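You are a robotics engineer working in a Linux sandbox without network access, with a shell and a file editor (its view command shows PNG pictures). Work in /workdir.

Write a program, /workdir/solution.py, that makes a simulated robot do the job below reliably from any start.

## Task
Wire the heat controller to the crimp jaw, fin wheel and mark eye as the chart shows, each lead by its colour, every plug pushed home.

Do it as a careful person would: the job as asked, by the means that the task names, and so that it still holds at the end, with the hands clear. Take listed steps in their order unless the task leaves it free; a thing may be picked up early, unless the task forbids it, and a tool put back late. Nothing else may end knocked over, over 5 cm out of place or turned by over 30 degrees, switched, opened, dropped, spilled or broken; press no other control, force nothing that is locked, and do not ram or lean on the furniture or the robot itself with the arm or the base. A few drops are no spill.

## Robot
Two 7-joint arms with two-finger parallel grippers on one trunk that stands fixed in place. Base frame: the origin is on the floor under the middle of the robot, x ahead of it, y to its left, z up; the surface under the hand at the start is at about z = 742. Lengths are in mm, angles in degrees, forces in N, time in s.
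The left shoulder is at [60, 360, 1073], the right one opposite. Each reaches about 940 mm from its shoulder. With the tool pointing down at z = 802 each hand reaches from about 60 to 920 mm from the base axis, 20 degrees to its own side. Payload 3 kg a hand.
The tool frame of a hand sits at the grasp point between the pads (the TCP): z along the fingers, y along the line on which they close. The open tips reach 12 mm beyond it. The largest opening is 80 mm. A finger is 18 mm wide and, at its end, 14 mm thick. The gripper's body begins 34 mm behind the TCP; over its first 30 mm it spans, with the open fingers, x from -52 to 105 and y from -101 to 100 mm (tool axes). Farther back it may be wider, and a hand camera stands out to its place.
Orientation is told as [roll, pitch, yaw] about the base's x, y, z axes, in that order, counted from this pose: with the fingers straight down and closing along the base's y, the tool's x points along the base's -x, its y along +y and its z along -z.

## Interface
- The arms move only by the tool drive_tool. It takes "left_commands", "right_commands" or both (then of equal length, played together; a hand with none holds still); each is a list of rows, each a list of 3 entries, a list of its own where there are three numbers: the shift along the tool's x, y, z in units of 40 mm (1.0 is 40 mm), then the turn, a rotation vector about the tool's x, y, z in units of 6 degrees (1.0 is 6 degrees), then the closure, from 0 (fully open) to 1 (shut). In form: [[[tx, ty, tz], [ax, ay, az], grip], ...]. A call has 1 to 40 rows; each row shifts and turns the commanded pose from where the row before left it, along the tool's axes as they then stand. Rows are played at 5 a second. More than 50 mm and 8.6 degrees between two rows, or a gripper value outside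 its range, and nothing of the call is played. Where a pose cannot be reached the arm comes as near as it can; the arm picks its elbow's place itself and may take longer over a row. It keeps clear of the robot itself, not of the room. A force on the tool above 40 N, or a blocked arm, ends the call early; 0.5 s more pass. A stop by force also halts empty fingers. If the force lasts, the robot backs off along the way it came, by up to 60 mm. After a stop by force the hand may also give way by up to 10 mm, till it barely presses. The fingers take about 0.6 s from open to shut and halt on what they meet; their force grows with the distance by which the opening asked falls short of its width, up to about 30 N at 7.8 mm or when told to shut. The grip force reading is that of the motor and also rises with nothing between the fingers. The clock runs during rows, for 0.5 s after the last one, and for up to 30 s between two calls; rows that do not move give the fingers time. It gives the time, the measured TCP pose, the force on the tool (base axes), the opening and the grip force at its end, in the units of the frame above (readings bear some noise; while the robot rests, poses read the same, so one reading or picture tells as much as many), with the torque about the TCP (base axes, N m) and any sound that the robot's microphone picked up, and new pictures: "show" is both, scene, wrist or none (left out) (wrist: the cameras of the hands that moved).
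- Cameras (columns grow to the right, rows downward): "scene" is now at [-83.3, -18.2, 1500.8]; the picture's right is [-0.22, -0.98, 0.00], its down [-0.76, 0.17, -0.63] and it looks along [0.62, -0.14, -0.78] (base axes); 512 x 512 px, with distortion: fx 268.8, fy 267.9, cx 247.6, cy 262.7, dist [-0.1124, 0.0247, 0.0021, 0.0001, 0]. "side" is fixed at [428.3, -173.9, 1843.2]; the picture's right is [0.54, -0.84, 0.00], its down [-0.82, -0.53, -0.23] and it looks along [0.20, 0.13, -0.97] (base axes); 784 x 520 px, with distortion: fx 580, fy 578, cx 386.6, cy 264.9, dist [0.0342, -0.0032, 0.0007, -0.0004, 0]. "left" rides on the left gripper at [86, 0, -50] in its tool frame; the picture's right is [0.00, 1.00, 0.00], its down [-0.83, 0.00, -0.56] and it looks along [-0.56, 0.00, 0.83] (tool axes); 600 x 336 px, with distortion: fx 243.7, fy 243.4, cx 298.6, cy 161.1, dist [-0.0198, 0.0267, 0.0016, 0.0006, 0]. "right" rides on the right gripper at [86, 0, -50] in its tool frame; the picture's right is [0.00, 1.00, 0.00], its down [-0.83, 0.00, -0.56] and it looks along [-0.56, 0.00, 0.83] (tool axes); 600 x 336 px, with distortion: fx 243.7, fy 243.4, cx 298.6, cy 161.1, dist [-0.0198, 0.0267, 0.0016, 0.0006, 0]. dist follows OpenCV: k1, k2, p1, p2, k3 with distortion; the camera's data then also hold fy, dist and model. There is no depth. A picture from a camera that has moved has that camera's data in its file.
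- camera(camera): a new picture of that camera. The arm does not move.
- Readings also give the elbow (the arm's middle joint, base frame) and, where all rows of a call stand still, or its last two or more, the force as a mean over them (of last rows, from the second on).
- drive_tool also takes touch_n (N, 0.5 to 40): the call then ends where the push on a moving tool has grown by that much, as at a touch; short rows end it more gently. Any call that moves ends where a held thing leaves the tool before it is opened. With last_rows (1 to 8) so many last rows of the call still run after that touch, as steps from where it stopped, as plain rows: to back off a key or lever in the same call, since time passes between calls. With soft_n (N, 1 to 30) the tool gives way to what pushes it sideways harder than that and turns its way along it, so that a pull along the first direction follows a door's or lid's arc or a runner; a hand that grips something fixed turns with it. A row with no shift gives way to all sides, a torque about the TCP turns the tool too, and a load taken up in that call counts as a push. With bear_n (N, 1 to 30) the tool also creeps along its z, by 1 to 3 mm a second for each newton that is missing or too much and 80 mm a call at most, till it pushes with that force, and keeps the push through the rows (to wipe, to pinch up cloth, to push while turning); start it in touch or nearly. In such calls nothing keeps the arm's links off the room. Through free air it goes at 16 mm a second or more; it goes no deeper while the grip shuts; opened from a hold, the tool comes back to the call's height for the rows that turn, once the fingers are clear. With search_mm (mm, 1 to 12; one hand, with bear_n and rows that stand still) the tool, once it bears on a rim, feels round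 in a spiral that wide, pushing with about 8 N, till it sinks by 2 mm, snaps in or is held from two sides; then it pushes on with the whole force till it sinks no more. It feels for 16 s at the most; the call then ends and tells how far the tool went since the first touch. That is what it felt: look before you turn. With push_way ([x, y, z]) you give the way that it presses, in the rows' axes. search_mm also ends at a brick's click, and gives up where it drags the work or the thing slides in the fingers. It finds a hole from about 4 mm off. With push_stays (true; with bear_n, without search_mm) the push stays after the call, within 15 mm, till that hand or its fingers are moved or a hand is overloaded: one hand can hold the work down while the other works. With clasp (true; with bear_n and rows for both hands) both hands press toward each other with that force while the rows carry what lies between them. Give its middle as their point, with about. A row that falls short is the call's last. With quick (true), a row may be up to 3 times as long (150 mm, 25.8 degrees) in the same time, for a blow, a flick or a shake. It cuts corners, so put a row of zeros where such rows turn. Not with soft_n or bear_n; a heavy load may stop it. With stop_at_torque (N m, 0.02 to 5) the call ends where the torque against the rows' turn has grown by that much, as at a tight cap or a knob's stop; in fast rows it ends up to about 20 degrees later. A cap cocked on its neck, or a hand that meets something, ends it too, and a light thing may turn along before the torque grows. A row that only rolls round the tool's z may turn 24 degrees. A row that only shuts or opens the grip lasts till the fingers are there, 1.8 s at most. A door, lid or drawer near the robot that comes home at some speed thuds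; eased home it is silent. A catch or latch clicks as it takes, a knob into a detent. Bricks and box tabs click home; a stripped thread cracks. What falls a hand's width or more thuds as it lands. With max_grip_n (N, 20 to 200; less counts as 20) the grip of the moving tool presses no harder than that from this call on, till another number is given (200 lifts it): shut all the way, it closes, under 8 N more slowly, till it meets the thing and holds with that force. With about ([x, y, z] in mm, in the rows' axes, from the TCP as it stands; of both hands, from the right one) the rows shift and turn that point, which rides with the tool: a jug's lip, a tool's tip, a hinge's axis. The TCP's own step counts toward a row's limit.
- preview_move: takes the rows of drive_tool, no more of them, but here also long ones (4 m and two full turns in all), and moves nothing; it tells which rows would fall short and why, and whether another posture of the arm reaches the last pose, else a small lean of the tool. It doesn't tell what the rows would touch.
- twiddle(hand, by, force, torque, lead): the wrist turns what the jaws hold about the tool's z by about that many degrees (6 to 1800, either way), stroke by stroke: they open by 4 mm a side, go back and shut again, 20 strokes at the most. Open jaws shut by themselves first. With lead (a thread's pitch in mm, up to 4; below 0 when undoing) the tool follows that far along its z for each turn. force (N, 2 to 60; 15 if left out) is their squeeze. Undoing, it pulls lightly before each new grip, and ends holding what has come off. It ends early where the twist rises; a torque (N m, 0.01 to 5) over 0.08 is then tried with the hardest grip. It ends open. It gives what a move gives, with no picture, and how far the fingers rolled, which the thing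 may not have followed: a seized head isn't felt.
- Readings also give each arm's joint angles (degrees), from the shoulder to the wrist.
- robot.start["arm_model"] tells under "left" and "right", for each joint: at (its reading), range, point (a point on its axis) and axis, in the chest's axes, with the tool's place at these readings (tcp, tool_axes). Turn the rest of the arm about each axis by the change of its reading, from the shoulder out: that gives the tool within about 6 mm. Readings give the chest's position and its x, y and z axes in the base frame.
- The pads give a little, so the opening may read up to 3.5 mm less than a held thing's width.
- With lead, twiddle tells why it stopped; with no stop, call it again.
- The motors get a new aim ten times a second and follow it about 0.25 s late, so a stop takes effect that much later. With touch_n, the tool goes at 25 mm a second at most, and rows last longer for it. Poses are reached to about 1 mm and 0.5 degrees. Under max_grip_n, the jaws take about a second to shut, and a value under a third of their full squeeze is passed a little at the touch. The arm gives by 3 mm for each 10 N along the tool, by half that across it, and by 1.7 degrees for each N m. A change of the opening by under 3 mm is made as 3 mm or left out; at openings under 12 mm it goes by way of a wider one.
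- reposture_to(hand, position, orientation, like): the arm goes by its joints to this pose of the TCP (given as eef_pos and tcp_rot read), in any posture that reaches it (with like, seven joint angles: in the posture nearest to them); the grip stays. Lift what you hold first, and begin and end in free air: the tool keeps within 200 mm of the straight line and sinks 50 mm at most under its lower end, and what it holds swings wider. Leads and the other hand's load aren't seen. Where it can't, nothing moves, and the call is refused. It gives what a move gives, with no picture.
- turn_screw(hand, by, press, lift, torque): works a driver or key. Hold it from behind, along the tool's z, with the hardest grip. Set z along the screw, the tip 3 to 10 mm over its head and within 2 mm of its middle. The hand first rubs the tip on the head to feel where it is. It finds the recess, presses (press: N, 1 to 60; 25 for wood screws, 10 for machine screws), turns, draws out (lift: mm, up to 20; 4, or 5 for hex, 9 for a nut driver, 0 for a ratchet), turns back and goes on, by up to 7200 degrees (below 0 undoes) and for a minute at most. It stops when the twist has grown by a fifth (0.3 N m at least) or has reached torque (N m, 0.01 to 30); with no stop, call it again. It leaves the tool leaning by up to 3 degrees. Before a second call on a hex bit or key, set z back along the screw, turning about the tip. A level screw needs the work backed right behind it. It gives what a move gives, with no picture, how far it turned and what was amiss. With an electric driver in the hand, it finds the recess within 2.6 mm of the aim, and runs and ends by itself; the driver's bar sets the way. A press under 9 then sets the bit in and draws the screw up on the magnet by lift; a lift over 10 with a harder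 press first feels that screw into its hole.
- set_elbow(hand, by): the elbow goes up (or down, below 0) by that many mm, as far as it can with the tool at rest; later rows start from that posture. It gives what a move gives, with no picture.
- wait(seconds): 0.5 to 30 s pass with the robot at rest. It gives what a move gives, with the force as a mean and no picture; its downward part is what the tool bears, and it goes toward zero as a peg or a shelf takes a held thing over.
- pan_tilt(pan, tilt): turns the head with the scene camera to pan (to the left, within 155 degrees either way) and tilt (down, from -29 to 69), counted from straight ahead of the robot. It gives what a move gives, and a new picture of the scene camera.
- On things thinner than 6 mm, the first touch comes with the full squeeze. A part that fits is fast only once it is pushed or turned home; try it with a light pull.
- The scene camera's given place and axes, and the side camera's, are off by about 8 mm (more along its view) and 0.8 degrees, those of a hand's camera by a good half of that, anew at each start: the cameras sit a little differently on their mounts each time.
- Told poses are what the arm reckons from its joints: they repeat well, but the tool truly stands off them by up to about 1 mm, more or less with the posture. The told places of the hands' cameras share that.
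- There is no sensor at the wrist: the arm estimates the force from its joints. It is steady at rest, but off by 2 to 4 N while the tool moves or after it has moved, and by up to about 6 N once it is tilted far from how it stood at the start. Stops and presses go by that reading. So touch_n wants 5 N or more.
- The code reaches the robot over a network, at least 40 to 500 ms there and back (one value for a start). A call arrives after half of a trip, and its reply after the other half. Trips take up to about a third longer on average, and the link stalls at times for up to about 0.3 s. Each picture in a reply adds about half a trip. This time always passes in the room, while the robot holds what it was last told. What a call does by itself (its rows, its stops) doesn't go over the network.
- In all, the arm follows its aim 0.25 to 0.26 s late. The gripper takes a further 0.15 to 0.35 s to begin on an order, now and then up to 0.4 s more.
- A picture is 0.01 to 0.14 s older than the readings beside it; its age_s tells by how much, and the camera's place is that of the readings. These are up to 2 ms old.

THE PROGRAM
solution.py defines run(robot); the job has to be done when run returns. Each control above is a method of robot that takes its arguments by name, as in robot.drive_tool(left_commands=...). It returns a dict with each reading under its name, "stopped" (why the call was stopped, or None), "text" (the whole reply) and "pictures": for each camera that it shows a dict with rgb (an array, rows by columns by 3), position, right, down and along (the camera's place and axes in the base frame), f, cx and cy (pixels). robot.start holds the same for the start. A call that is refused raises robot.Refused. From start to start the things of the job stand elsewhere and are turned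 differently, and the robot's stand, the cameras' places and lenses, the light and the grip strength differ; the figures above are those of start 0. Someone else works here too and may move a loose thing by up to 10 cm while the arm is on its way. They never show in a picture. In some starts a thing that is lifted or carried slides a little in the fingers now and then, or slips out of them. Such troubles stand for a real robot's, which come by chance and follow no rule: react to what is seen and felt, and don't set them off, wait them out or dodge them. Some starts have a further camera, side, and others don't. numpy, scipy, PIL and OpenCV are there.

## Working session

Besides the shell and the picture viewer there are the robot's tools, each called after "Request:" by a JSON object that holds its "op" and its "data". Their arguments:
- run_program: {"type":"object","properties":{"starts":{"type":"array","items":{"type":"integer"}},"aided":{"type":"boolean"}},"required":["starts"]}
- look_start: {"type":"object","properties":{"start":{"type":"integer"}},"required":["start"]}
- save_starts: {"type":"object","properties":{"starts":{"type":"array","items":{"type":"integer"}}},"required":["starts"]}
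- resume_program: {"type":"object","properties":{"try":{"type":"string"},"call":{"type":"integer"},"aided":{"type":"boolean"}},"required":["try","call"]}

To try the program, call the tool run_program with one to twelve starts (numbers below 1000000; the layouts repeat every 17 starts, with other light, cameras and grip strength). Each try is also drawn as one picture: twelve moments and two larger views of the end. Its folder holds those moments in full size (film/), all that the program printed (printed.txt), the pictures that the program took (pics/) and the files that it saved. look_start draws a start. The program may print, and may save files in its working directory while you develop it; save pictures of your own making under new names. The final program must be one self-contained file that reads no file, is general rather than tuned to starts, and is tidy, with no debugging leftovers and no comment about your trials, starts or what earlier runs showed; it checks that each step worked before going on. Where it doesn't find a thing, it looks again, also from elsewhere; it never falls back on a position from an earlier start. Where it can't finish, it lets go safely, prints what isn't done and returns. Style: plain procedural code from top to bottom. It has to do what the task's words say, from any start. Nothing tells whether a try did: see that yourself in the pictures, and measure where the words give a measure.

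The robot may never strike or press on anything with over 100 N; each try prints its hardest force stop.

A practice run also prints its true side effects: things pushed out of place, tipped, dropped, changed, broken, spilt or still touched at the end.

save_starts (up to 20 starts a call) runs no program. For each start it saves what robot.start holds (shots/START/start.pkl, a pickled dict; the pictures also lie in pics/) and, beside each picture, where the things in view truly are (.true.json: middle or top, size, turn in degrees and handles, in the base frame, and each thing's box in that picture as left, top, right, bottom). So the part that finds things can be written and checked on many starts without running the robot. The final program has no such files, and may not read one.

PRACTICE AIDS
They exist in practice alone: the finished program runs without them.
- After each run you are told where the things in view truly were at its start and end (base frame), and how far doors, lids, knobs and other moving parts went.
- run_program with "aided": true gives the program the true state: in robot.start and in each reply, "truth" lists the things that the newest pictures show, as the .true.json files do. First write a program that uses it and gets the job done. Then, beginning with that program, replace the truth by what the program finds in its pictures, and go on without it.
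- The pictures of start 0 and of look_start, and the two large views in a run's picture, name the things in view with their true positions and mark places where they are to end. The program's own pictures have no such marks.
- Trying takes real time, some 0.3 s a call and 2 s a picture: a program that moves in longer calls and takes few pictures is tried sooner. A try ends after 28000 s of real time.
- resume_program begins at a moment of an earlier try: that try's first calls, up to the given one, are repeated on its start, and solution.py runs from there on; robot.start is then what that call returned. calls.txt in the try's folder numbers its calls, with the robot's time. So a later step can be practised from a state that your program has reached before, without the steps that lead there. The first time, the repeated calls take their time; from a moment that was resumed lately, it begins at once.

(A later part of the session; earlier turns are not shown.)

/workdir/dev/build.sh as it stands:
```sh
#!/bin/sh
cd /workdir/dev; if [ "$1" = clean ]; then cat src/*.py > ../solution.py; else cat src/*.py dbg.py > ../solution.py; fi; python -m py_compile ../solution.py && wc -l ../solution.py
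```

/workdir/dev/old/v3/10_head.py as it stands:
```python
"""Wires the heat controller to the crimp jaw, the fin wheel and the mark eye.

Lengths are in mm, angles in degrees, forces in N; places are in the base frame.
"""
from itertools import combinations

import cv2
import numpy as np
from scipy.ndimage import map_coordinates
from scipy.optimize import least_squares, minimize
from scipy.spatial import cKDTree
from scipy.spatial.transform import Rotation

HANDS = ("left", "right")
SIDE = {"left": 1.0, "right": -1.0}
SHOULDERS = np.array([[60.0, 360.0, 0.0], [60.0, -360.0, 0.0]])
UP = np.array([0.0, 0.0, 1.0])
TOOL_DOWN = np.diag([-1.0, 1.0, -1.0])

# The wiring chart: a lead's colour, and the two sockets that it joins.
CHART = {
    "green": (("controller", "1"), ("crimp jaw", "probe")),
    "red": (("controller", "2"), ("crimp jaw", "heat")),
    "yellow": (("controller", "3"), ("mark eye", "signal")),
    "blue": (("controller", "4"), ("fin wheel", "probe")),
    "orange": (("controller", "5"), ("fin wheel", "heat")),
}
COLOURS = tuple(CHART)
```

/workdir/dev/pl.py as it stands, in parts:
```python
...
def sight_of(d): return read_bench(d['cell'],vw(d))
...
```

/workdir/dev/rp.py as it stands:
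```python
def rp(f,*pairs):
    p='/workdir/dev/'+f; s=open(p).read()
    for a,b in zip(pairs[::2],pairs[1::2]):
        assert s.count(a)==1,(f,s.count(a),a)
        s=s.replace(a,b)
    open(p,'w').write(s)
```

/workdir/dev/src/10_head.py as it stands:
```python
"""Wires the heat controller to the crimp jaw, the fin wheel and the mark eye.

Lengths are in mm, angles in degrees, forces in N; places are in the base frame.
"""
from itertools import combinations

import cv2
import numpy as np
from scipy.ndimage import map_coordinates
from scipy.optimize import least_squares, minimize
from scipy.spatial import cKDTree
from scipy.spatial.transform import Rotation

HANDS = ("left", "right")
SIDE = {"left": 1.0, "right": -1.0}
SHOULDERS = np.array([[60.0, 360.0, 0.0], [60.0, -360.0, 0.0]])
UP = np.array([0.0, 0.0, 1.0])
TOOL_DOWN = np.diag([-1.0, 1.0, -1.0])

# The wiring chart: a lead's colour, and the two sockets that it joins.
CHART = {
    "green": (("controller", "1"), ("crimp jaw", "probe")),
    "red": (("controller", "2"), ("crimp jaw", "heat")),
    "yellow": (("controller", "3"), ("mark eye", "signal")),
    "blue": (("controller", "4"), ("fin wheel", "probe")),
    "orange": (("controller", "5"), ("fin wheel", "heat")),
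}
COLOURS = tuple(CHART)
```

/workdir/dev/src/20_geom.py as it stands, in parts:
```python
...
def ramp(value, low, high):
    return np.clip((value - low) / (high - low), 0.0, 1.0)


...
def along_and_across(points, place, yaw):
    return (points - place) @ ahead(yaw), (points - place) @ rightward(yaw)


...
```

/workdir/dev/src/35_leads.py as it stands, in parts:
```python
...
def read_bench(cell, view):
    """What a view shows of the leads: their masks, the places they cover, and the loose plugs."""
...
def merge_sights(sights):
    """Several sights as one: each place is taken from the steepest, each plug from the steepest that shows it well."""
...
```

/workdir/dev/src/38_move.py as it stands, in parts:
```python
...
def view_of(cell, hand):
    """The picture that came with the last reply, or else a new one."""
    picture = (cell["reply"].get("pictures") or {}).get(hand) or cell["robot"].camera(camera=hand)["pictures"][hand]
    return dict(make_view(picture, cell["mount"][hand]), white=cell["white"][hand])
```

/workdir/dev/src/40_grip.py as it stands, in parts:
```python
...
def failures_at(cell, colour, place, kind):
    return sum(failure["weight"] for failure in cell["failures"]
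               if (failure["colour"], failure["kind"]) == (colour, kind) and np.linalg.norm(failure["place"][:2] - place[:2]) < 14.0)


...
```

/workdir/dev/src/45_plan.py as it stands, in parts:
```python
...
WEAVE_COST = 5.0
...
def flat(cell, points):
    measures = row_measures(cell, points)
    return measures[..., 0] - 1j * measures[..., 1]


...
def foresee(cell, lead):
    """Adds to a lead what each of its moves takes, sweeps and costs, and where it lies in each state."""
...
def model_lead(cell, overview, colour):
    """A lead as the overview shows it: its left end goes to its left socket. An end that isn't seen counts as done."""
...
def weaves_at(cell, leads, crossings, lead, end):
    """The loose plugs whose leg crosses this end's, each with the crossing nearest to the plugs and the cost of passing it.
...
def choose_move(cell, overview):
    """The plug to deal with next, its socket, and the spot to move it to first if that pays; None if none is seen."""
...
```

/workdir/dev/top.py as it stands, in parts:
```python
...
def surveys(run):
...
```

View /workdir/dev/m1.png

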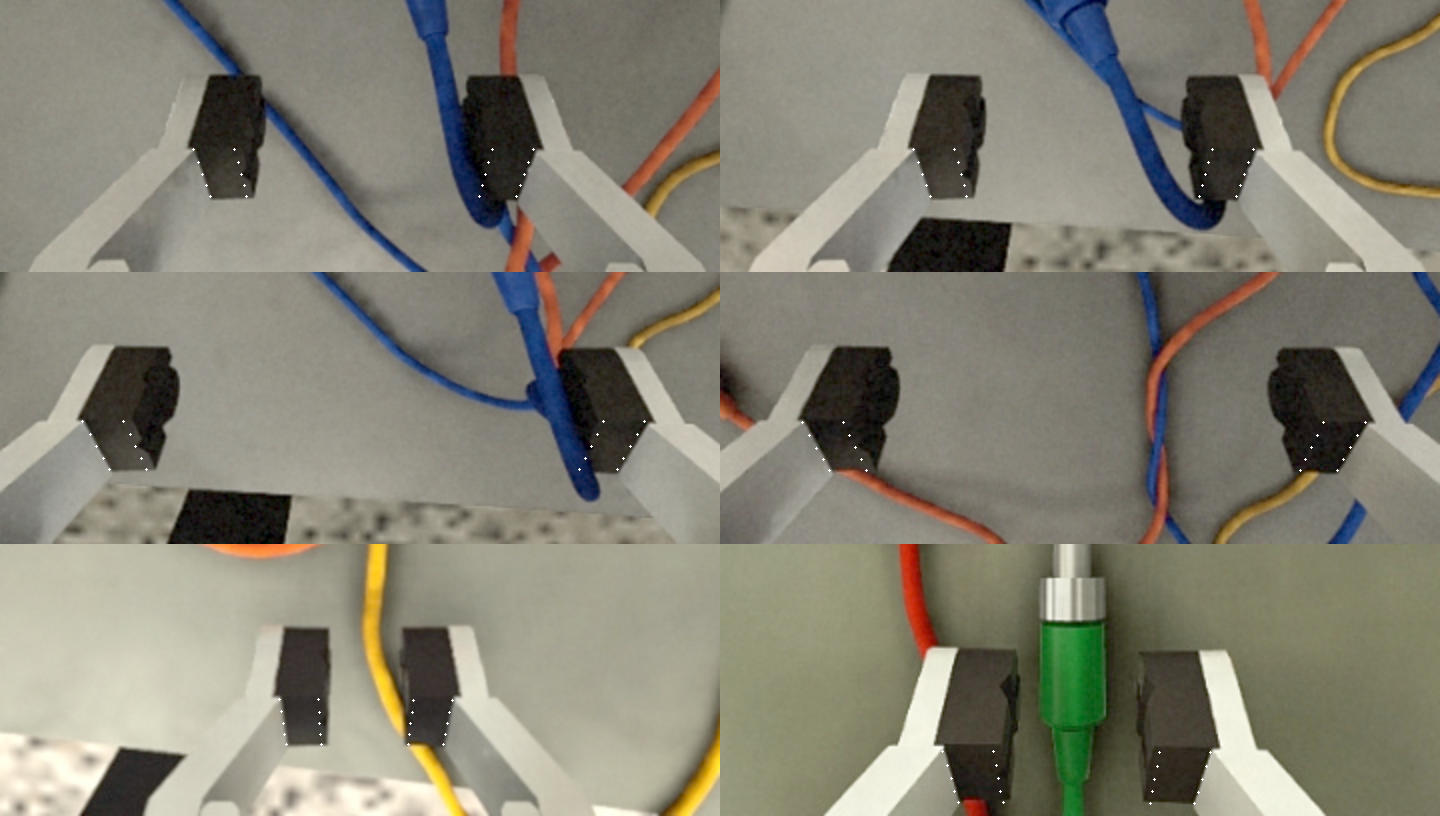

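```bash
cd /workdir/dev && cat > e4.py <<'E'
from rp import rp
rp('src/10_head.py','import combinations','import combinations, product')
rp('src/60_job.py',
'def look_closely(cell, hand, plug):','def look_closely(cell, hand, sights, plug):',
'''    sight = read_bench(cell, view_of(cell, hand))
''','''    sight = read_bench(cell, view_of(cell, hand))
    sight["covered"] = merge_sights([sight] + sights)["covered"]
''',
'def attempt(cell, hand, plug,','def attempt(cell, hand, sights, plug,',
'= look_closely(cell, hand, plug)','= look_closely(cell, hand, sights, plug)',
'def work_on(cell, plug,','def work_on(cell, sights, plug,',
'= attempt(cell, hand, plug,','= attempt(cell, hand, sights, plug,',
'work_on(cell, *move)','work_on(cell, sights, *move)')
rp('dbg.py',"if not (isinstance(x, dict) and 'covered' in x))","if not (isinstance(x, dict) and 'covered' in x or isinstance(x, list) and name == 'look_closely'))")
rp('sw.py',"if 'merge' in globals(): s=merge(s)","s['covered']=merge_sights([s]+[sight_of(e) for e in [q for q in surveys(r) if q[0]['n']<n][-1]])['covered']")
E
python e4.py; python sw.py 013_start32:316 013_start32:354 013_start32:425 013_start24:129
```

```text
013_start32:316 d 74.0 126 [ 79.38 113.44] [-2.71 35.  ] [101.82 199.4 ] -26.599999999999994 0.3
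013_start32:316 d 154.0 137 [ 54.08 187.05] [-42.71  20.  ] [135.5  280.19] -31.599999999999994 0.3
013_start32:316 d 154.0 139 [ 54.08 187.05] [-42.71  20.  ] [220.06 249.96] 3.4000000000000057 0.3
013_start32:316 d 162.0 141 [ 49.5  193.61] [-42.71  20.  ] [221.61 257.81] 3.4000000000000057 0.3
013_start32:354 d 82.0 118 [ 92.81 122.13] [10.54 35.  ] [208.13 177.43] -25.52000000000001 0.3
013_start32:354 d 82.0 128 [ 92.81 122.13] [10.54 20.  ] [208.13 177.43] -25.52000000000001 0.4
013_start32:354 d 82.0 169 [ 92.81 122.13] [10.54  0.  ] [208.13 177.43] -25.52000000000001 0.4
013_start32:354 d 90.0 171 [ 95.31 129.73] [10.54 35.  ] [205.68 185.05] -25.52000000000001 0.4
013_start32:425 d 138.0 171 [115.77 162.05] [17.67 35.  ] [243.77 180.46] 34.0 0.3
013_start32:425 d 130.0 176 [112.34 154.82] [12.67 35.  ] [238.44 174.49] 29.0 0.3
013_start32:425 d 130.0 177 [112.34 154.82] [12.67 20.  ] [238.44 174.49] 29.0 0.3
013_start32:425 d 138.0 186 [115.77 162.05] [17.67 35.  ] [167.44 211.7 ] -1.0 0.4
013_start24:129 d 106.0 155 [ 86.46 159.5 ] [-14.15  35.  ] [266.97 200.05] 19.139999999999993 0.2
013_start24:129 d 186.0 156 [128.37 213.7 ] [80.85 20.  ] [331.75 222.35] 114.14 0.2
013_start24:129 d 186.0 159 [128.37 213.7 ] [80.85 20.  ] [380.97 139.79] 149.14 0.2
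013_start24:129 d 106.0 160 [ 86.46 159.5 ] [-14.15  35.  ] [203.81 206.32] -15.860000000000007 0.2
```

View /workdir/dev/m1.png

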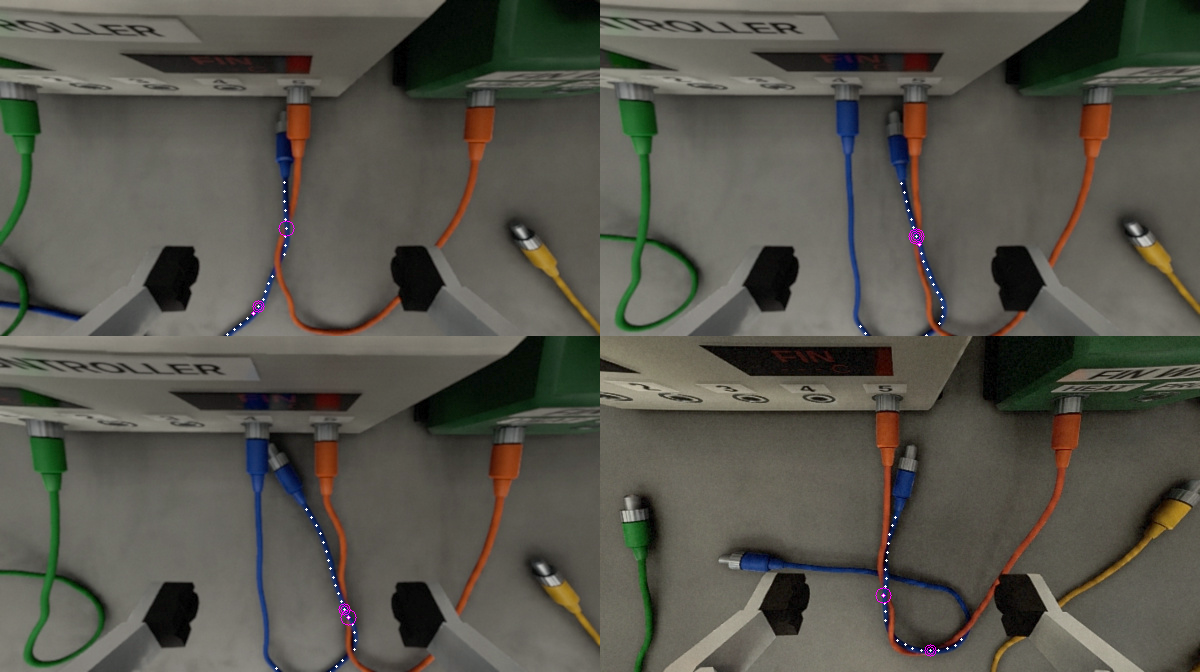

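```bash
cd /workdir/dev && cat > e5.py <<'E'
from rp import rp
rp('src/40_grip.py',
'''        hold_cost = (np.interp(abs(hold["distance"] - 5.0), (0.0, 100.0, 260.0), (0.0, 100.0, 150.0))
                     + 120.0 * failures_at(cell, plug["colour"], hold["place"], "hold"))
''','',
'cost = hold_cost + weight','cost = holding_cost(cell, things, plug, hold) + weight',
'def laying_cost(','''def holding_cost(cell, things, plug, hold):
    """What speaks against a hold: its distance from the plug, earlier tries, and another cable that runs in under it."""
    along, across = along_and_across(things["cables"][~things["own"]], hold["place"], hold["yaw"])
    shared = ramp(np.abs(along), 40.0, 15.0) @ ramp(np.abs(across), 9.0, 5.0) * GRID_STEP ** 2
    return (np.interp(abs(hold["distance"] - 5.0), (0.0, 100.0, 260.0), (0.0, 100.0, 150.0))
            + 120.0 * failures_at(cell, plug["colour"], hold["place"], "hold") + 3.0 * shared * (hold["distance"] > 30.0))


def laying_cost(''')
E
python e5.py; python sw.py 013_start32:316 013_start32:354 013_start32:425 013_start24:129 | awk 'NR%4==1 || NR%4==0'; python pl.py 013_start32:0 013_start32:14 013_start24:0 012_start31:0 013_start40:0 013_start26:0 012_start25:0 012_start27:0 013_start46:0 013_start35:0 013_start35:8 013_start35:13
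```

```text
013_start32:316 d 170.0 147 [ 43.84 199.26] [-52.71  20.  ] [221.76 265.81] -6.599999999999994 0.3
013_start32:316 d 170.0 152 [ 43.84 199.26] [-52.71   0.  ] [221.76 265.81] -6.599999999999994 0.4
013_start32:354 d 218.0 242 [ 74.33 228.77] [-94.46  20.  ] [ 64.67 161.74] -165.52 0.3
013_start32:354 d 218.0 250 [ 74.33 228.77] [-94.46  35.  ] [ 64.67 161.74] -165.52 0.4
013_start32:425 d 218.0 232 [ 87.54 224.4 ] [-72.33  20.  ] [ 20.05 207.71] -126.0 0.4
013_start32:425 d 218.0 240 [ 87.54 224.4 ] [-72.33  35.  ] [ 20.05 207.71] -126.0 0.4
013_start24:129 d 186.0 374 [128.37 213.7 ] [80.85 20.  ] [331.75 222.35] 114.14 0.3
013_start24:129 d 106.0 384 [ 86.46 159.5 ] [-14.15  35.  ] [266.97 200.05] 19.139999999999993 0.3
2.3 {'blue': ['orange'], 'orange': ['blue', 'blue']}
1.6 {'blue': ['orange'], 'orange': ['blue']}
2.2 {'blue': ['orange', 'orange', 'red'], 'orange': ['blue', 'red', 'red']}
2.1 {'blue': ['orange', 'orange', 'orange', 'orange', 'orange'], 'orange': ['blue', 'blue', 'blue', 'blue']}
2.5 {'green': ['red', 'red', 'red'], 'red': ['green', 'green'], 'orange': ['yellow']}
2.4 {'blue': ['green', 'green']}
2.4 {'green': ['red'], 'red': ['orange', 'orange'], 'yellow': ['orange', 'orange'], 'orange': ['red', 'red', 'red', 'red']}
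2.4 {'blue': ['green', 'green', 'green', 'green']}
2.2 {'blue': ['green']}
2.5 {}
1.8 {'green': ['blue', 'blue'], 'red': ['blue', 'blue', 'blue'], 'yellow': ['blue', 'blue', 'orange', 'blue'], 'orange': ['red', 'yellow']}
1.0 {'green': ['blue', 'red', 'red', 'blue'], 'red': ['orange', 'orange'], 'yellow': ['blue', 'blue'], 'orange': ['yellow', 'yellow', 'yellow']}
```

View /workdir/dev/m1.png

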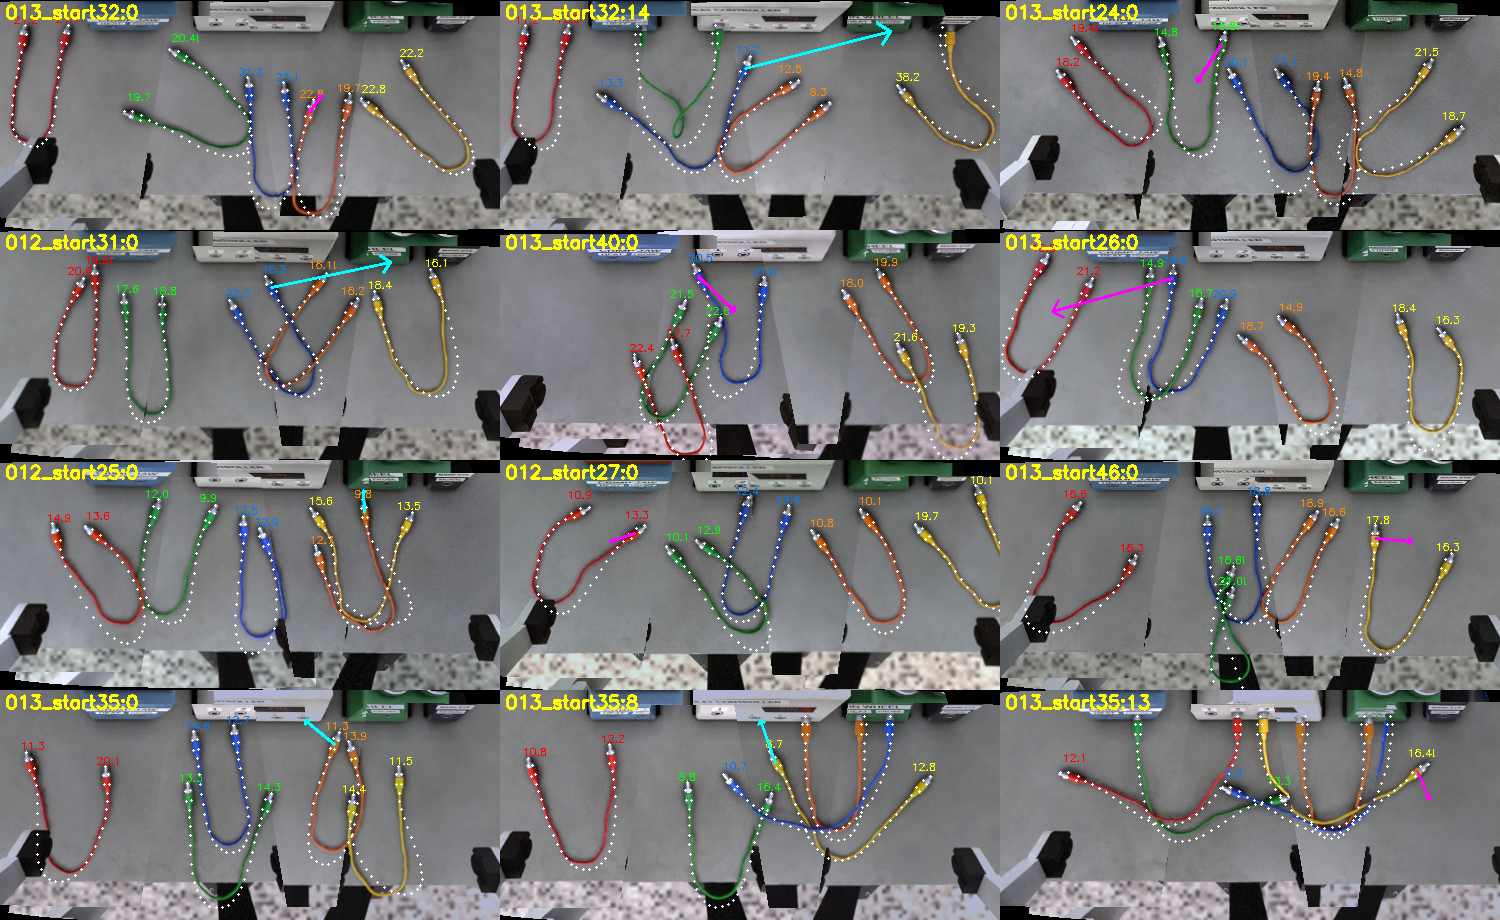

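```bash
cd /workdir/dev && cat > e6.py <<'E'
from rp import rp
rp('src/45_plan.py','WEAVE_COST = 5.0','WEAVE_COST = 2.5\nUNWEAVE_GAIN = 12.0',
'''            if own == end and theirs in other["plugs"] and not all(on_top for _, on_top in met):
                yield other["lay"]["ends"][theirs], place, -WEAVE_COST if above else WEAVE_COST / 2
''','''            if own == end and theirs in other["plugs"] and not all(on_top for _, on_top in met):
                gain = UNWEAVE_GAIN * ramp(len(cell["shifts"][lead["colour"]]), 4.0, 1.0)
                yield other["lay"]["ends"][theirs], place, -gain if above else WEAVE_COST
''')
E
python e6.py; cat > mv.py <<'E'
from pl import *
for a in sys.argv[1:]:
    r,k=a.split(':'); S=surveys(r)
    for k in (range(len(S)-1) if k=='*' else [int(k)]):
        ds=S[k]; c=dict(ds[0]['cell']); c['shifts']={k:v if isinstance(v,list) else [] for k,v in c['shifts'].items()}
        ov=merge_sights([sight_of(d) for d in ds]); leads=[foresee(c,model_lead(c,ov,k)) for k in COLOURS]
        W=[(l['colour'][0]+'LR'[e],float(w[2])) for l in leads for e in l['plugs'] for w in weaves_at(c,leads,ov['crossings'],l,e)]
        if a[-1]=='*':
            if any(w[1]<0 for w in W): print(r,k,W)
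            continue
        m=choose_move(c,ov); print(r,k,m[0]['colour'],np.round(flat(c,m[0]['place'])),np.round(flat(c,m[2]['place'])) if m[2] else m[1],W)
E
python mv.py 013_start32:0 012_start32:0 013_start24:0 012_start24:0 012_start31:0 013_start40:0 012_start23:0 012_start25:0 '013_start26:*' '013_start35:*' '013_start46:*' '012_start25:*' '012_start19:*' '012_start27:*'; ./build.sh
```

```text
013_start32 0 blue (51-131j) ('fin wheel', 'probe') [('bR', -12.0), ('oL', 2.5)]
012_start32 0 blue (51-131j) ('fin wheel', 'probe') [('bR', -12.0), ('oL', 2.5)]
013_start24 0 orange (112-129j) (40-159j) [('bR', 2.5), ('bR', 2.5), ('oL', 2.5), ('oL', -12.0)]
012_start24 0 orange (111-129j) (39-159j) [('bR', 2.5), ('bR', 2.5), ('oL', 2.5), ('oL', -12.0)]
012_start31 0 blue (23-56j) ('fin wheel', 'probe') [('bR', -12.0), ('oL', 2.5)]
013_start40 0 blue (-122-33j) (-50-103j) [('gL', 2.5), ('rL', -12.0), ('oL', 2.5)]
012_start23 0 blue (-124-33j) (-52-103j) [('gL', 2.5), ('rL', -12.0), ('oL', 2.5)]
012_start25 0 orange (209-45j) ('fin wheel', 'heat') [('gL', 2.5), ('rR', -12.0), ('yR', 2.5), ('oL', 2.5)]
013_start26 1 [('gR', -12.0), ('rR', 2.5), ('bR', 2.5)]
013_start26 2 [('gR', -12.0), ('rR', 2.5), ('bR', 2.5)]
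013_start26 3 [('gR', -12.0), ('rR', 2.5), ('bR', 2.5)]
013_start26 4 [('gR', -12.0), ('rR', 2.5), ('bR', 2.5)]
013_start26 5 [('gR', -12.0), ('bR', 2.5)]
013_start35 3 [('yL', -12.0), ('oL', 2.5)]
013_start35 4 [('yL', 2.5), ('oL', 2.5), ('oL', -12.0)]
012_start25 0 [('gL', 2.5), ('rR', -12.0), ('yR', 2.5), ('oL', 2.5)]
012_start25 1 [('rR', -12.0), ('yR', 2.5), ('oR', 2.5), ('oR', -12.0)]
1639 ../solution.py
```

```bash
cd /workdir/dev && cat > e7.py <<'E'
from rp import rp
rp('src/45_plan.py',
'''        met = [(flat(cell, place), upper == lead["colour"]) for lower, upper, place in crossings
               if {lower, upper} == {lead["colour"], other["colour"]}]
        if met:
            place, above = min(met, key=lambda each: sum(np.abs(one["lay"]["ends"] - each[0]).min() for one in (lead, other)))
            own, theirs = (np.abs(one["legs"][one["state"]] - place).min(axis=1).argmin() for one in (lead, other))
''','''        legs = np.array([one["legs"][one["state"]] for one in (lead, other)])
        met = [(flat(cell, place), upper == lead["colour"]) for lower, upper, place in crossings
               if {lower, upper} == {lead["colour"], other["colour"]}
               and np.abs(legs - flat(cell, place)).min(axis=(1, 2)).max() < 45.0]
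        if met:
            place, above = min(met, key=lambda each: np.abs(legs[..., 0] - each[0]).min(axis=1).sum())
            own, theirs = np.abs(legs - place).min(axis=2).argmin(axis=1)
''')
E
python e7.py; python mv.py 013_start24:0 012_start25:0; ./build.sh
```

```text
013_start24 0 orange (112-129j) (64-187j) [('bR', 2.5), ('oL', -12.0)]
012_start25 0 orange (209-45j) ('fin wheel', 'heat') [('gL', 2.5), ('yR', 2.5)]
1641 ../solution.py
```

Request:
{"op": "run_program", "data": {"starts": [41,49,43,48,34,37,39,47], "aided": true}}

```text
start 41: the program ran to its end; ended at 1332 s after 632 calls; force stops 0; side effects: none; picture: runs/015_start41/film.png
truly, at the start (base frame, mm): green lead middle [633.0, -34.0, 743.0]; green plug middle [756.0, 10.0, 747.0], turned -78.0 degrees; green plug middle [754.0, -109.0, 747.0], turned -109.0 degrees; red lead middle [649.0, 116.0, 743.0]; red plug middle [717.0, 210.0, 747.0], turned -59.0 degrees; red plug middle [780.0, 173.0, 747.0], turned -54.0 degrees; yellow lead middle [525.0, -426.0, 743.0]; yellow plug middle [661.0, -506.0, 747.0], turned -129.0 degrees; yellow plug middle [528.0, -547.0, 747.0], turned -145.0 degrees; blue lead middle [566.0, -219.0, 746.0]; blue plug middle [681.0, -126.0, 747.0], turned -67.0 degrees; blue plug middle [672.0, -225.0, 749.0], turned -58.0 degrees; orange lead middle [513.0, -307.0, 743.0]; orange plug middle [637.0, -285.0, 747.0], turned -105.0 degrees; orange plug middle [637.0, -350.0, 747.0], turned -78.0 degrees
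truly, at the end (base frame, mm): green lead middle [658.0, -7.0, 762.0]; green plug middle [785.0, 54.0, 784.0], turned -95.0 degrees; green plug middle [769.0, -98.0, 784.0], turned -96.0 degrees; red lead middle [670.0, -7.0, 762.0]; red plug middle [791.0, 106.0, 784.0], turned -96.0 degrees; red plug middle [764.0, -143.0, 784.0], turned -96.0 degrees; yellow lead middle [672.0, -362.0, 777.0]; yellow plug middle [759.0, -188.0, 784.0], turned -96.0 degrees; yellow plug middle [721.0, -551.0, 784.0], turned -97.0 degrees; blue lead middle [633.0, -334.0, 766.0]; blue plug middle [754.0, -234.0, 785.0], turned -94.0 degrees; blue plug middle [732.0, -447.0, 784.0], turned -97.0 degrees; orange lead middle [623.0, -319.0, 760.0]; orange plug middle [749.0, -279.0, 784.0], turned -93.0 degrees; orange plug middle [737.0, -396.0, 784.0], turned -96.0 degrees
10 seated; sh:oR+ sh:rL+ sh:bR+ pl:gR+ pl:oR+ sh:gL+ pl:gL+ pl:oR+ pl:bR+ pl:yR+ pl:bR+ pl:rR+ sh:rL+ pl:rL+ pl:yR+

start 49: the program ran to its end; ended at 1480 s after 618 calls; force stops 0; side effects: loom red b is still touched; loom blue a is still touched; picture: runs/015_start49/film.png
truly, at the start (base frame, mm): green lead middle [599.0, 62.0, 737.0]; green plug middle [623.0, 212.0, 741.0], turned -27.0 degrees; green plug middle [729.0, 105.0, 741.0], turned -39.0 degrees; red lead middle [682.0, 409.0, 737.0]; red plug middle [807.0, 412.0, 741.0], turned -107.0 degrees; red plug middle [797.0, 329.0, 741.0], turned -113.0 degrees; yellow lead middle [506.0, -373.0, 737.0]; yellow plug middle [578.0, -257.0, 741.0], turned -48.0 degrees; yellow plug middle [638.0, -342.0, 741.0], turned -63.0 degrees; blue lead middle [508.0, -49.0, 738.0]; blue plug middle [643.0, -20.0, 741.0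], turned -93.0 degrees; blue plug middle [624.0, -91.0, 741.0], turned -90.0 degrees; orange lead middle [467.0, -133.0, 739.0]; orange plug middle [585.0, -135.0, 741.0], turned -115.0 degrees; orange plug middle [586.0, -209.0, 741.0], turned -110.0 degrees
truly, at the end (base frame, mm): green lead middle [658.0, 123.0, 768.0]; green plug middle [776.0, 187.0, 779.0], turned 83.0 degrees; green plug middle [754.0, 35.0, 779.0], turned 82.0 degrees; red lead middle [658.0, 131.0, 757.0]; red plug middle [783.0, 239.0, 779.0], turned -98.0 degrees; red plug middle [748.0, -8.0, 779.0], turned -102.0 degrees; yellow lead middle [645.0, -225.0, 772.0]; yellow plug middle [742.0, -55.0, 779.0], turned -97.0 degrees; yellow plug middle [691.0, -415.0, 779.0], turned -99.0 degrees; blue lead middle [627.0, -224.0, 761.0]; blue plug middle [735.0, -100.0, 779.0], turned -94.0 degrees; blue plug middle [706.0, -313.0, 779.0], turned -98.0 degrees; orange lead middle [600.0, -187.0, 758.0]; orange plug middle [729.0, -144.0, 779.0], turned -96.0 degrees; orange plug middle [713.0, -261.0, 779.0], turned -98.0 degrees
10 seated; pl:bR+ sh:oR+ sh:yR+ pl:bR+ pl:yR+ sh:oR+ pl:oR+ sh:gL+ pl:oR+ pl:gL+ sh:gL+ pl:gL+ pl:rL- pl:rL- sh:rL+ pl:rL+ pl:rL+ sh:yR- sh:yR+ pl:yR+

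start 43: the program ran to its end; ended at 2474 s after 922 calls; force stops 0; side effects: loom yellow a is still touched; loom orange a is still touched; picture: runs/015_start43/film.png
truly, at the start (base frame, mm): green lead middle [559.0, 47.0, 745.0]; green plug middle [709.0, 44.0, 748.0], turned -102.0 degrees; green plug middle [638.0, -46.0, 748.0], turned -110.0 degrees; red lead middle [633.0, 283.0, 744.0]; red plug middle [766.0, 255.0, 748.0], turned -128.0 degrees; red plug middle [708.0, 171.0, 748.0], turned -123.0 degrees; yellow lead middle [419.0, -495.0, 744.0]; yellow plug middle [556.0, -448.0, 748.0], turned -78.0 degrees; yellow plug middle [523.0, -533.0, 748.0], turned -60.0 degrees; blue lead middle [559.0, 6.0, 744.0]; blue plug middle [710.0, -2.0, 748.0], turned -102.0 degrees; blue plug middle [631.0, -94.0, 748.0], turned -116.0 degrees; orange lead middle [465.0, -239.0, 744.0]; orange plug middle [561.0, -138.0, 748.0], turned -47.0 degrees; orange plug middle [587.0, -223.0, 748.0], turned -47.0 degrees
truly, at the end (base frame, mm): green lead middle [610.0, 14.0, 770.0]; green plug middle [735.0, 64.0, 785.0], turned -97.0 degrees; green plug middle [716.0, -89.0, 786.0], turned -97.0 degrees; red lead middle [619.0, 1.0, 762.0]; red plug middle [741.0, 116.0, 785.0], turned -97.0 degrees; red plug middle [711.0, -133.0, 785.0], turned -98.0 degrees; yellow lead middle [619.0, -350.0, 783.0]; yellow plug middle [705.0, -177.0, 786.0], turned -101.0 degrees; yellow plug middle [662.0, -540.0, 786.0], turned -97.0 degrees; blue lead middle [598.0, -321.0, 772.0]; blue plug middle [700.0, -223.0, 785.0], turned -96.0 degrees; blue plug middle [674.0, -437.0, 785.0], turned 82.0 degrees; orange lead middle [567.0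, -304.0, 763.0]; orange plug middle [694.0, -269.0, 785.0], turned -93.0 degrees; orange plug middle [680.0, -385.0, 785.0], turned -97.0 degrees
10 seated; sh:bL+ sh:gR+ pl:gL+ sh:bR+ pl:gR- pl:gR- pl:oR+ pl:oR+ sh:gR- pl:bL+ pl:bR+ sh:gR- pl:yR+ sh:yR+ sh:yR- sh:gR- sh:rL+ pl:rL+ sh:rL+ sh:rL+ sh:gR- sh:yR+ sh:yR+ sh:gR- pl:rR+ sh:gR- sh:gR- sh:gR- sh:gR- sh:gR- sh:yR+ sh:yR- sh:yR+ pl:yR+ sh:gR- sh:gR- sh:gR+ pl:gR+

start 48: the program ran to its end; ended at 1216 s after 532 calls; force stops 0; side effects: none; picture: runs/015_start48/film.png
truly, at the start (base frame, mm): green lead middle [541.0, 297.0, 746.0]; green plug middle [661.0, 362.0, 750.0], turned -75.0 degrees; green plug middle [667.0, 287.0, 750.0], turned -80.0 degrees; red lead middle [572.0, 446.0, 746.0]; red plug middle [682.0, 459.0, 750.0], turned -109.0 degrees; red plug middle [709.0, 429.0, 750.0], turned -79.0 degrees; yellow lead middle [662.0, -238.0, 746.0]; yellow plug middle [745.0, -136.0, 750.0], turned -67.0 degrees; yellow plug middle [807.0, -240.0, 750.0], turned -60.0 degrees; blue lead middle [616.0, 33.0, 748.0]; blue plug middle [687.0, 141.0, 750.0], turned -53.0 degrees; blue plug middle [742.0, 80.0, 751.0], turned -52.0 degrees; orange lead middle [633.0, 8.0, 748.0]; orange plug middle [766.0, -11.0, 750.0], turned -118.0 degrees; orange plug middle [726.0, -83.0, 750.0], turned -113.0 degrees
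truly, at the end (base frame, mm): green lead middle [633.0, 254.0, 765.0]; green plug middle [741.0, 348.0, 788.0], turned -81.0 degrees; green plug middle [762.0, 195.0, 788.0], turned -81.0 degrees; red lead middle [643.0, 260.0, 770.0]; red plug middle [733.0, 399.0, 788.0], turned -82.0 degrees; red plug middle [769.0, 151.0, 788.0], turned -81.0 degrees; yellow lead middle [733.0, -83.0, 784.0]; yellow plug middle [775.0, 107.0, 788.0], turned -83.0 degrees; yellow plug middle [827.0, -255.0, 788.0], turned -82.0 degrees; blue lead middle [684.0, -60.0, 766.0]; blue plug middle [781.0, 62.0, 788.0], turned -81.0 degrees; blue plug middle [812.0, -152.0, 788.0], turned -82.0 degrees; orange lead middle [676.0, -62.0, 765.0]; orange plug middle [788.0, 17.0, 788.0], turned -82.0 degrees; orange plug middle [805.0, -100.0, 788.0], turned -82.0 degrees
10 seated; pl:bR- sh:oL+ sh:oR+ sh:oL+ pl:yR+ sh:yR+ pl:bR+ pl:bL+ pl:oR+ sh:rL+ pl:oL+ pl:yR+ pl:gL+ pl:gL+ sh:rL+ pl:rL+ pl:rL+

start 34: the program ran to its end; ended at 1201 s after 528 calls; force stops 0; side effects: none; picture: runs/015_start34/film.png
truly, at the start (base frame, mm): green lead middle [587.0, 57.0, 745.0]; green plug middle [725.0, 96.0, 749.0], turned -95.0 degrees; green plug middle [687.0, -47.0, 749.0], turned -109.0 degrees; red lead middle [610.0, 168.0, 745.0]; red plug middle [709.0, 220.0, 749.0], turned -60.0 degrees; red plug middle [738.0, 198.0, 749.0], turned -101.0 degrees; yellow lead middle [558.0, -413.0, 745.0]; yellow plug middle [682.0, -351.0, 749.0], turned -78.0 degrees; yellow plug middle [683.0, -449.0, 749.0], turned -87.0 degrees; blue lead middle [536.0, -142.0, 745.0]; blue plug middle [667.0, -150.0, 749.0], turned -98.0 degrees; blue plug middle [646.0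, -201.0, 749.0], turned -103.0 degrees; orange lead middle [461.0, -277.0, 745.0]; orange plug middle [569.0, -240.0, 749.0], turned -104.0 degrees; orange plug middle [598.0, -347.0, 749.0], turned -103.0 degrees
truly, at the end (base frame, mm): green lead middle [614.0, 30.0, 763.0]; green plug middle [739.0, 94.0, 787.0], turned -94.0 degrees; green plug middle [728.0, -59.0, 786.0], turned -95.0 degrees; red lead middle [651.0, 24.0, 781.0]; red plug middle [725.0, -105.0, 786.0], turned -94.0 degrees; red plug middle [743.0, 146.0, 787.0], turned -94.0 degrees; yellow lead middle [640.0, -327.0, 780.0]; yellow plug middle [722.0, -149.0, 787.0], turned -94.0 degrees; yellow plug middle [696.0, -513.0, 786.0], turned -95.0 degrees; blue lead middle [597.0, -292.0, 767.0]; blue plug middle [718.0, -194.0, 787.0], turned -94.0 degrees; blue plug middle [703.0, -410.0, 787.0], turned -94.0 degrees; orange lead middle [590.0, -287.0, 763.0]; orange plug middle [715.0, -239.0, 787.0], turned -94.0 degrees; orange plug middle [707.0, -358.0, 787.0], turned -94.0 degrees
10 seated; sh:yR+ sh:rL+ pl:yR+ pl:oR+ sh:yR+ pl:oR+ sh:bR+ pl:rL+ pl:gL+ pl:rL+ pl:gR+ pl:bR+ sh:bR+ pl:bR+ sh:yR+ pl:yR+

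start 37: the program ran to its end; ended at 1232 s after 529 calls; force stops 0; side effects: none; picture: runs/015_start37/film.png
truly, at the start (base frame, mm): green lead middle [647.0, -57.0, 746.0]; green plug middle [791.0, -54.0, 750.0], turned -111.0 degrees; green plug middle [736.0, -146.0, 750.0], turned -96.0 degrees; red lead middle [704.0, 233.0, 746.0]; red plug middle [842.0, 162.0, 750.0], turned -125.0 degrees; red plug middle [720.0, 112.0, 750.0], turned -140.0 degrees; yellow lead middle [492.0, -525.0, 748.0]; yellow plug middle [598.0, -505.0, 751.0], turned -124.0 degrees; yellow plug middle [616.0, -619.0, 750.0], turned -108.0 degrees; blue lead middle [582.0, -240.0, 746.0]; blue plug middle [695.0, -242.0, 750.0], turned -110.0 degrees; blue plug middle [716.0, -265.0, 750.0], turned -90.0 degrees; orange lead middle [549.0, -405.0, 748.0]; orange plug middle [671.0, -310.0, 750.0], turned -66.0 degrees; orange plug middle [666.0, -443.0, 750.0], turned -91.0 degrees
truly, at the end (base frame, mm): green lead middle [661.0, -48.0, 765.0]; green plug middle [790.0, 7.0, 788.0], turned -97.0 degrees; green plug middle [768.0, -145.0, 788.0], turned -99.0 degrees; red lead middle [671.0, -49.0, 770.0]; red plug middle [797.0, 59.0, 788.0], turned -98.0 degrees; red plug middle [761.0, -189.0, 788.0], turned -101.0 degrees; yellow lead middle [663.0, -405.0, 781.0]; yellow plug middle [755.0, -234.0, 789.0], turned -98.0 degrees; yellow plug middle [703.0, -595.0, 788.0], turned -99.0 degrees; blue lead middle [619.0, -370.0, 768.0]; blue plug middle [748.0, -280.0, 788.0], turned -96.0 degrees; blue plug middle [718.0, -493.0, 788.0], turned -98.0 degrees; orange lead middle [613.0, -375.0, 765.0]; orange plug middle [742.0, -324.0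, 788.0], turned -96.0 degrees; orange plug middle [725.0, -441.0, 788.0], turned -98.0 degrees
10 seated; sh:yR+ sh:gR+ pl:gL+ pl:gR+ pl:oR+ pl:oR+ sh:bR+ sh:bR+ pl:yR+ pl:bR+ pl:bR+ pl:yR+ pl:rL+ sh:rL+ pl:rL+

start 39: the program ran to its end; ended at 1350 s after 541 calls; force stops 0; side effects: none; picture: runs/015_start39/film.png
truly, at the start (base frame, mm): green lead middle [617.0, -11.0, 734.0]; green plug middle [758.0, 12.0, 738.0], turned -94.0 degrees; green plug middle [723.0, -71.0, 738.0], turned -91.0 degrees; red lead middle [743.0, 205.0, 734.0]; red plug middle [857.0, 140.0, 738.0], turned -151.0 degrees; red plug middle [778.0, 71.0, 738.0], turned -141.0 degrees; yellow lead middle [426.0, -350.0, 734.0]; yellow plug middle [565.0, -317.0, 738.0], turned -103.0 degrees; yellow plug middle [534.0, -419.0, 738.0], turned -94.0 degrees; blue lead middle [561.0, -39.0, 735.0]; blue plug middle [692.0, -115.0, 738.0], turned -126.0 degrees; blue plug middle [546.0, -175.0, 738.0], turned -170.0 degrees; orange lead middle [473.0, -352.0, 734.0]; orange plug middle [577.0, -272.0, 738.0], turned -70.0 degrees; orange plug middle [605.0, -347.0, 738.0], turned -70.0 degrees
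truly, at the end (base frame, mm): green lead middle [646.0, -39.0, 753.0]; green plug middle [780.0, 2.0, 775.0], turned -104.0 degrees; green plug middle [742.0, -147.0, 775.0], turned -104.0 degrees; red lead middle [658.0, -43.0, 753.0]; red plug middle [793.0, 52.0, 775.0], turned -104.0 degrees; red plug middle [731.0, -190.0, 776.0], turned -106.0 degrees; yellow lead middle [608.0, -394.0, 771.0]; yellow plug middle [720.0, -234.0, 776.0], turned -104.0 degrees; yellow plug middle [630.0, -588.0, 775.0], turned -105.0 degrees; blue lead middle [570.0, -356.0, 756.0]; blue plug middle [708.0, -279.0, 776.0], turned -102.0 degrees; blue plug middle [655.0, -487.0, 775.0], turned -104.0 degrees; orange lead middle [564.0, -350.0, 753.0]; orange plug middle [697.0, -322.0, 775.0], turned -102.0 degrees; orange plug middle [668.0, -437.0, 775.0], turned -104.0 degrees
10 seated; sh:yR+ sh:yR+ sh:bR+ pl:yR+ pl:oR+ pl:oR+ pl:bR+ pl:bR+ pl:yR+ pl:rL- pl:gL+ pl:gR+ sh:rL+ pl:rR+ sh:rL+ pl:rL+

start 47: the program ran to its end; ended at 1037 s after 461 calls; force stops 0; side effects: none; picture: runs/015_start47/film.png
truly, at the start (base frame, mm): green lead middle [525.0, -140.0, 751.0]; green plug middle [634.0, -128.0, 755.0], turned -111.0 degrees; green plug middle [660.0, -164.0, 755.0], turned -81.0 degrees; red lead middle [615.0, 16.0, 751.0]; red plug middle [711.0, 107.0, 755.0], turned -65.0 degrees; red plug middle [751.0, 17.0, 755.0], turned -87.0 degrees; yellow lead middle [430.0, -545.0, 751.0]; yellow plug middle [569.0, -478.0, 755.0], turned -77.0 degrees; yellow plug middle [536.0, -623.0, 755.0], turned -90.0 degrees; blue lead middle [530.0, -248.0, 751.0]; blue plug middle [657.0, -260.0, 755.0], turned -109.0 degrees; blue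 plug middle [644.0, -311.0, 755.0], turned -105.0 degrees; orange lead middle [506.0, -405.0, 751.0]; orange plug middle [629.0, -431.0, 755.0], turned -111.0 degrees; orange plug middle [622.0, -453.0, 755.0], turned -104.0 degrees
truly, at the end (base frame, mm): green lead middle [642.0, -91.0, 769.0]; green plug middle [775.0, -38.0, 793.0], turned -101.0 degrees; green plug middle [746.0, -189.0, 792.0], turned -102.0 degrees; red lead middle [653.0, -91.0, 774.0]; red plug middle [784.0, 13.0, 793.0], turned -101.0 degrees; red plug middle [737.0, -233.0, 793.0], turned -102.0 degrees; yellow lead middle [627.0, -444.0, 789.0]; yellow plug middle [729.0, -278.0, 793.0], turned -100.0 degrees; yellow plug middle [661.0, -636.0, 793.0], turned -101.0 degrees; blue lead middle [588.0, -407.0, 774.0]; blue plug middle [720.0, -321.0, 793.0], turned -101.0 degrees; blue plug middle [680.0, -534.0, 793.0], turned -101.0 degrees; orange lead middle [582.0, -396.0, 770.0]; orange plug middle [712.0, -365.0, 793.0], turned -102.0 degrees; orange plug middle [690.0, -482.0, 793.0], turned -101.0 degrees
10 seated; sh:yR+ sh:oR+ pl:gR+ pl:gR+ pl:oR+ pl:oR+ pl:bR+ sh:bR+ pl:bR+ pl:rR+ sh:rL+ pl:rL+ pl:yR+ pl:yR+
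```

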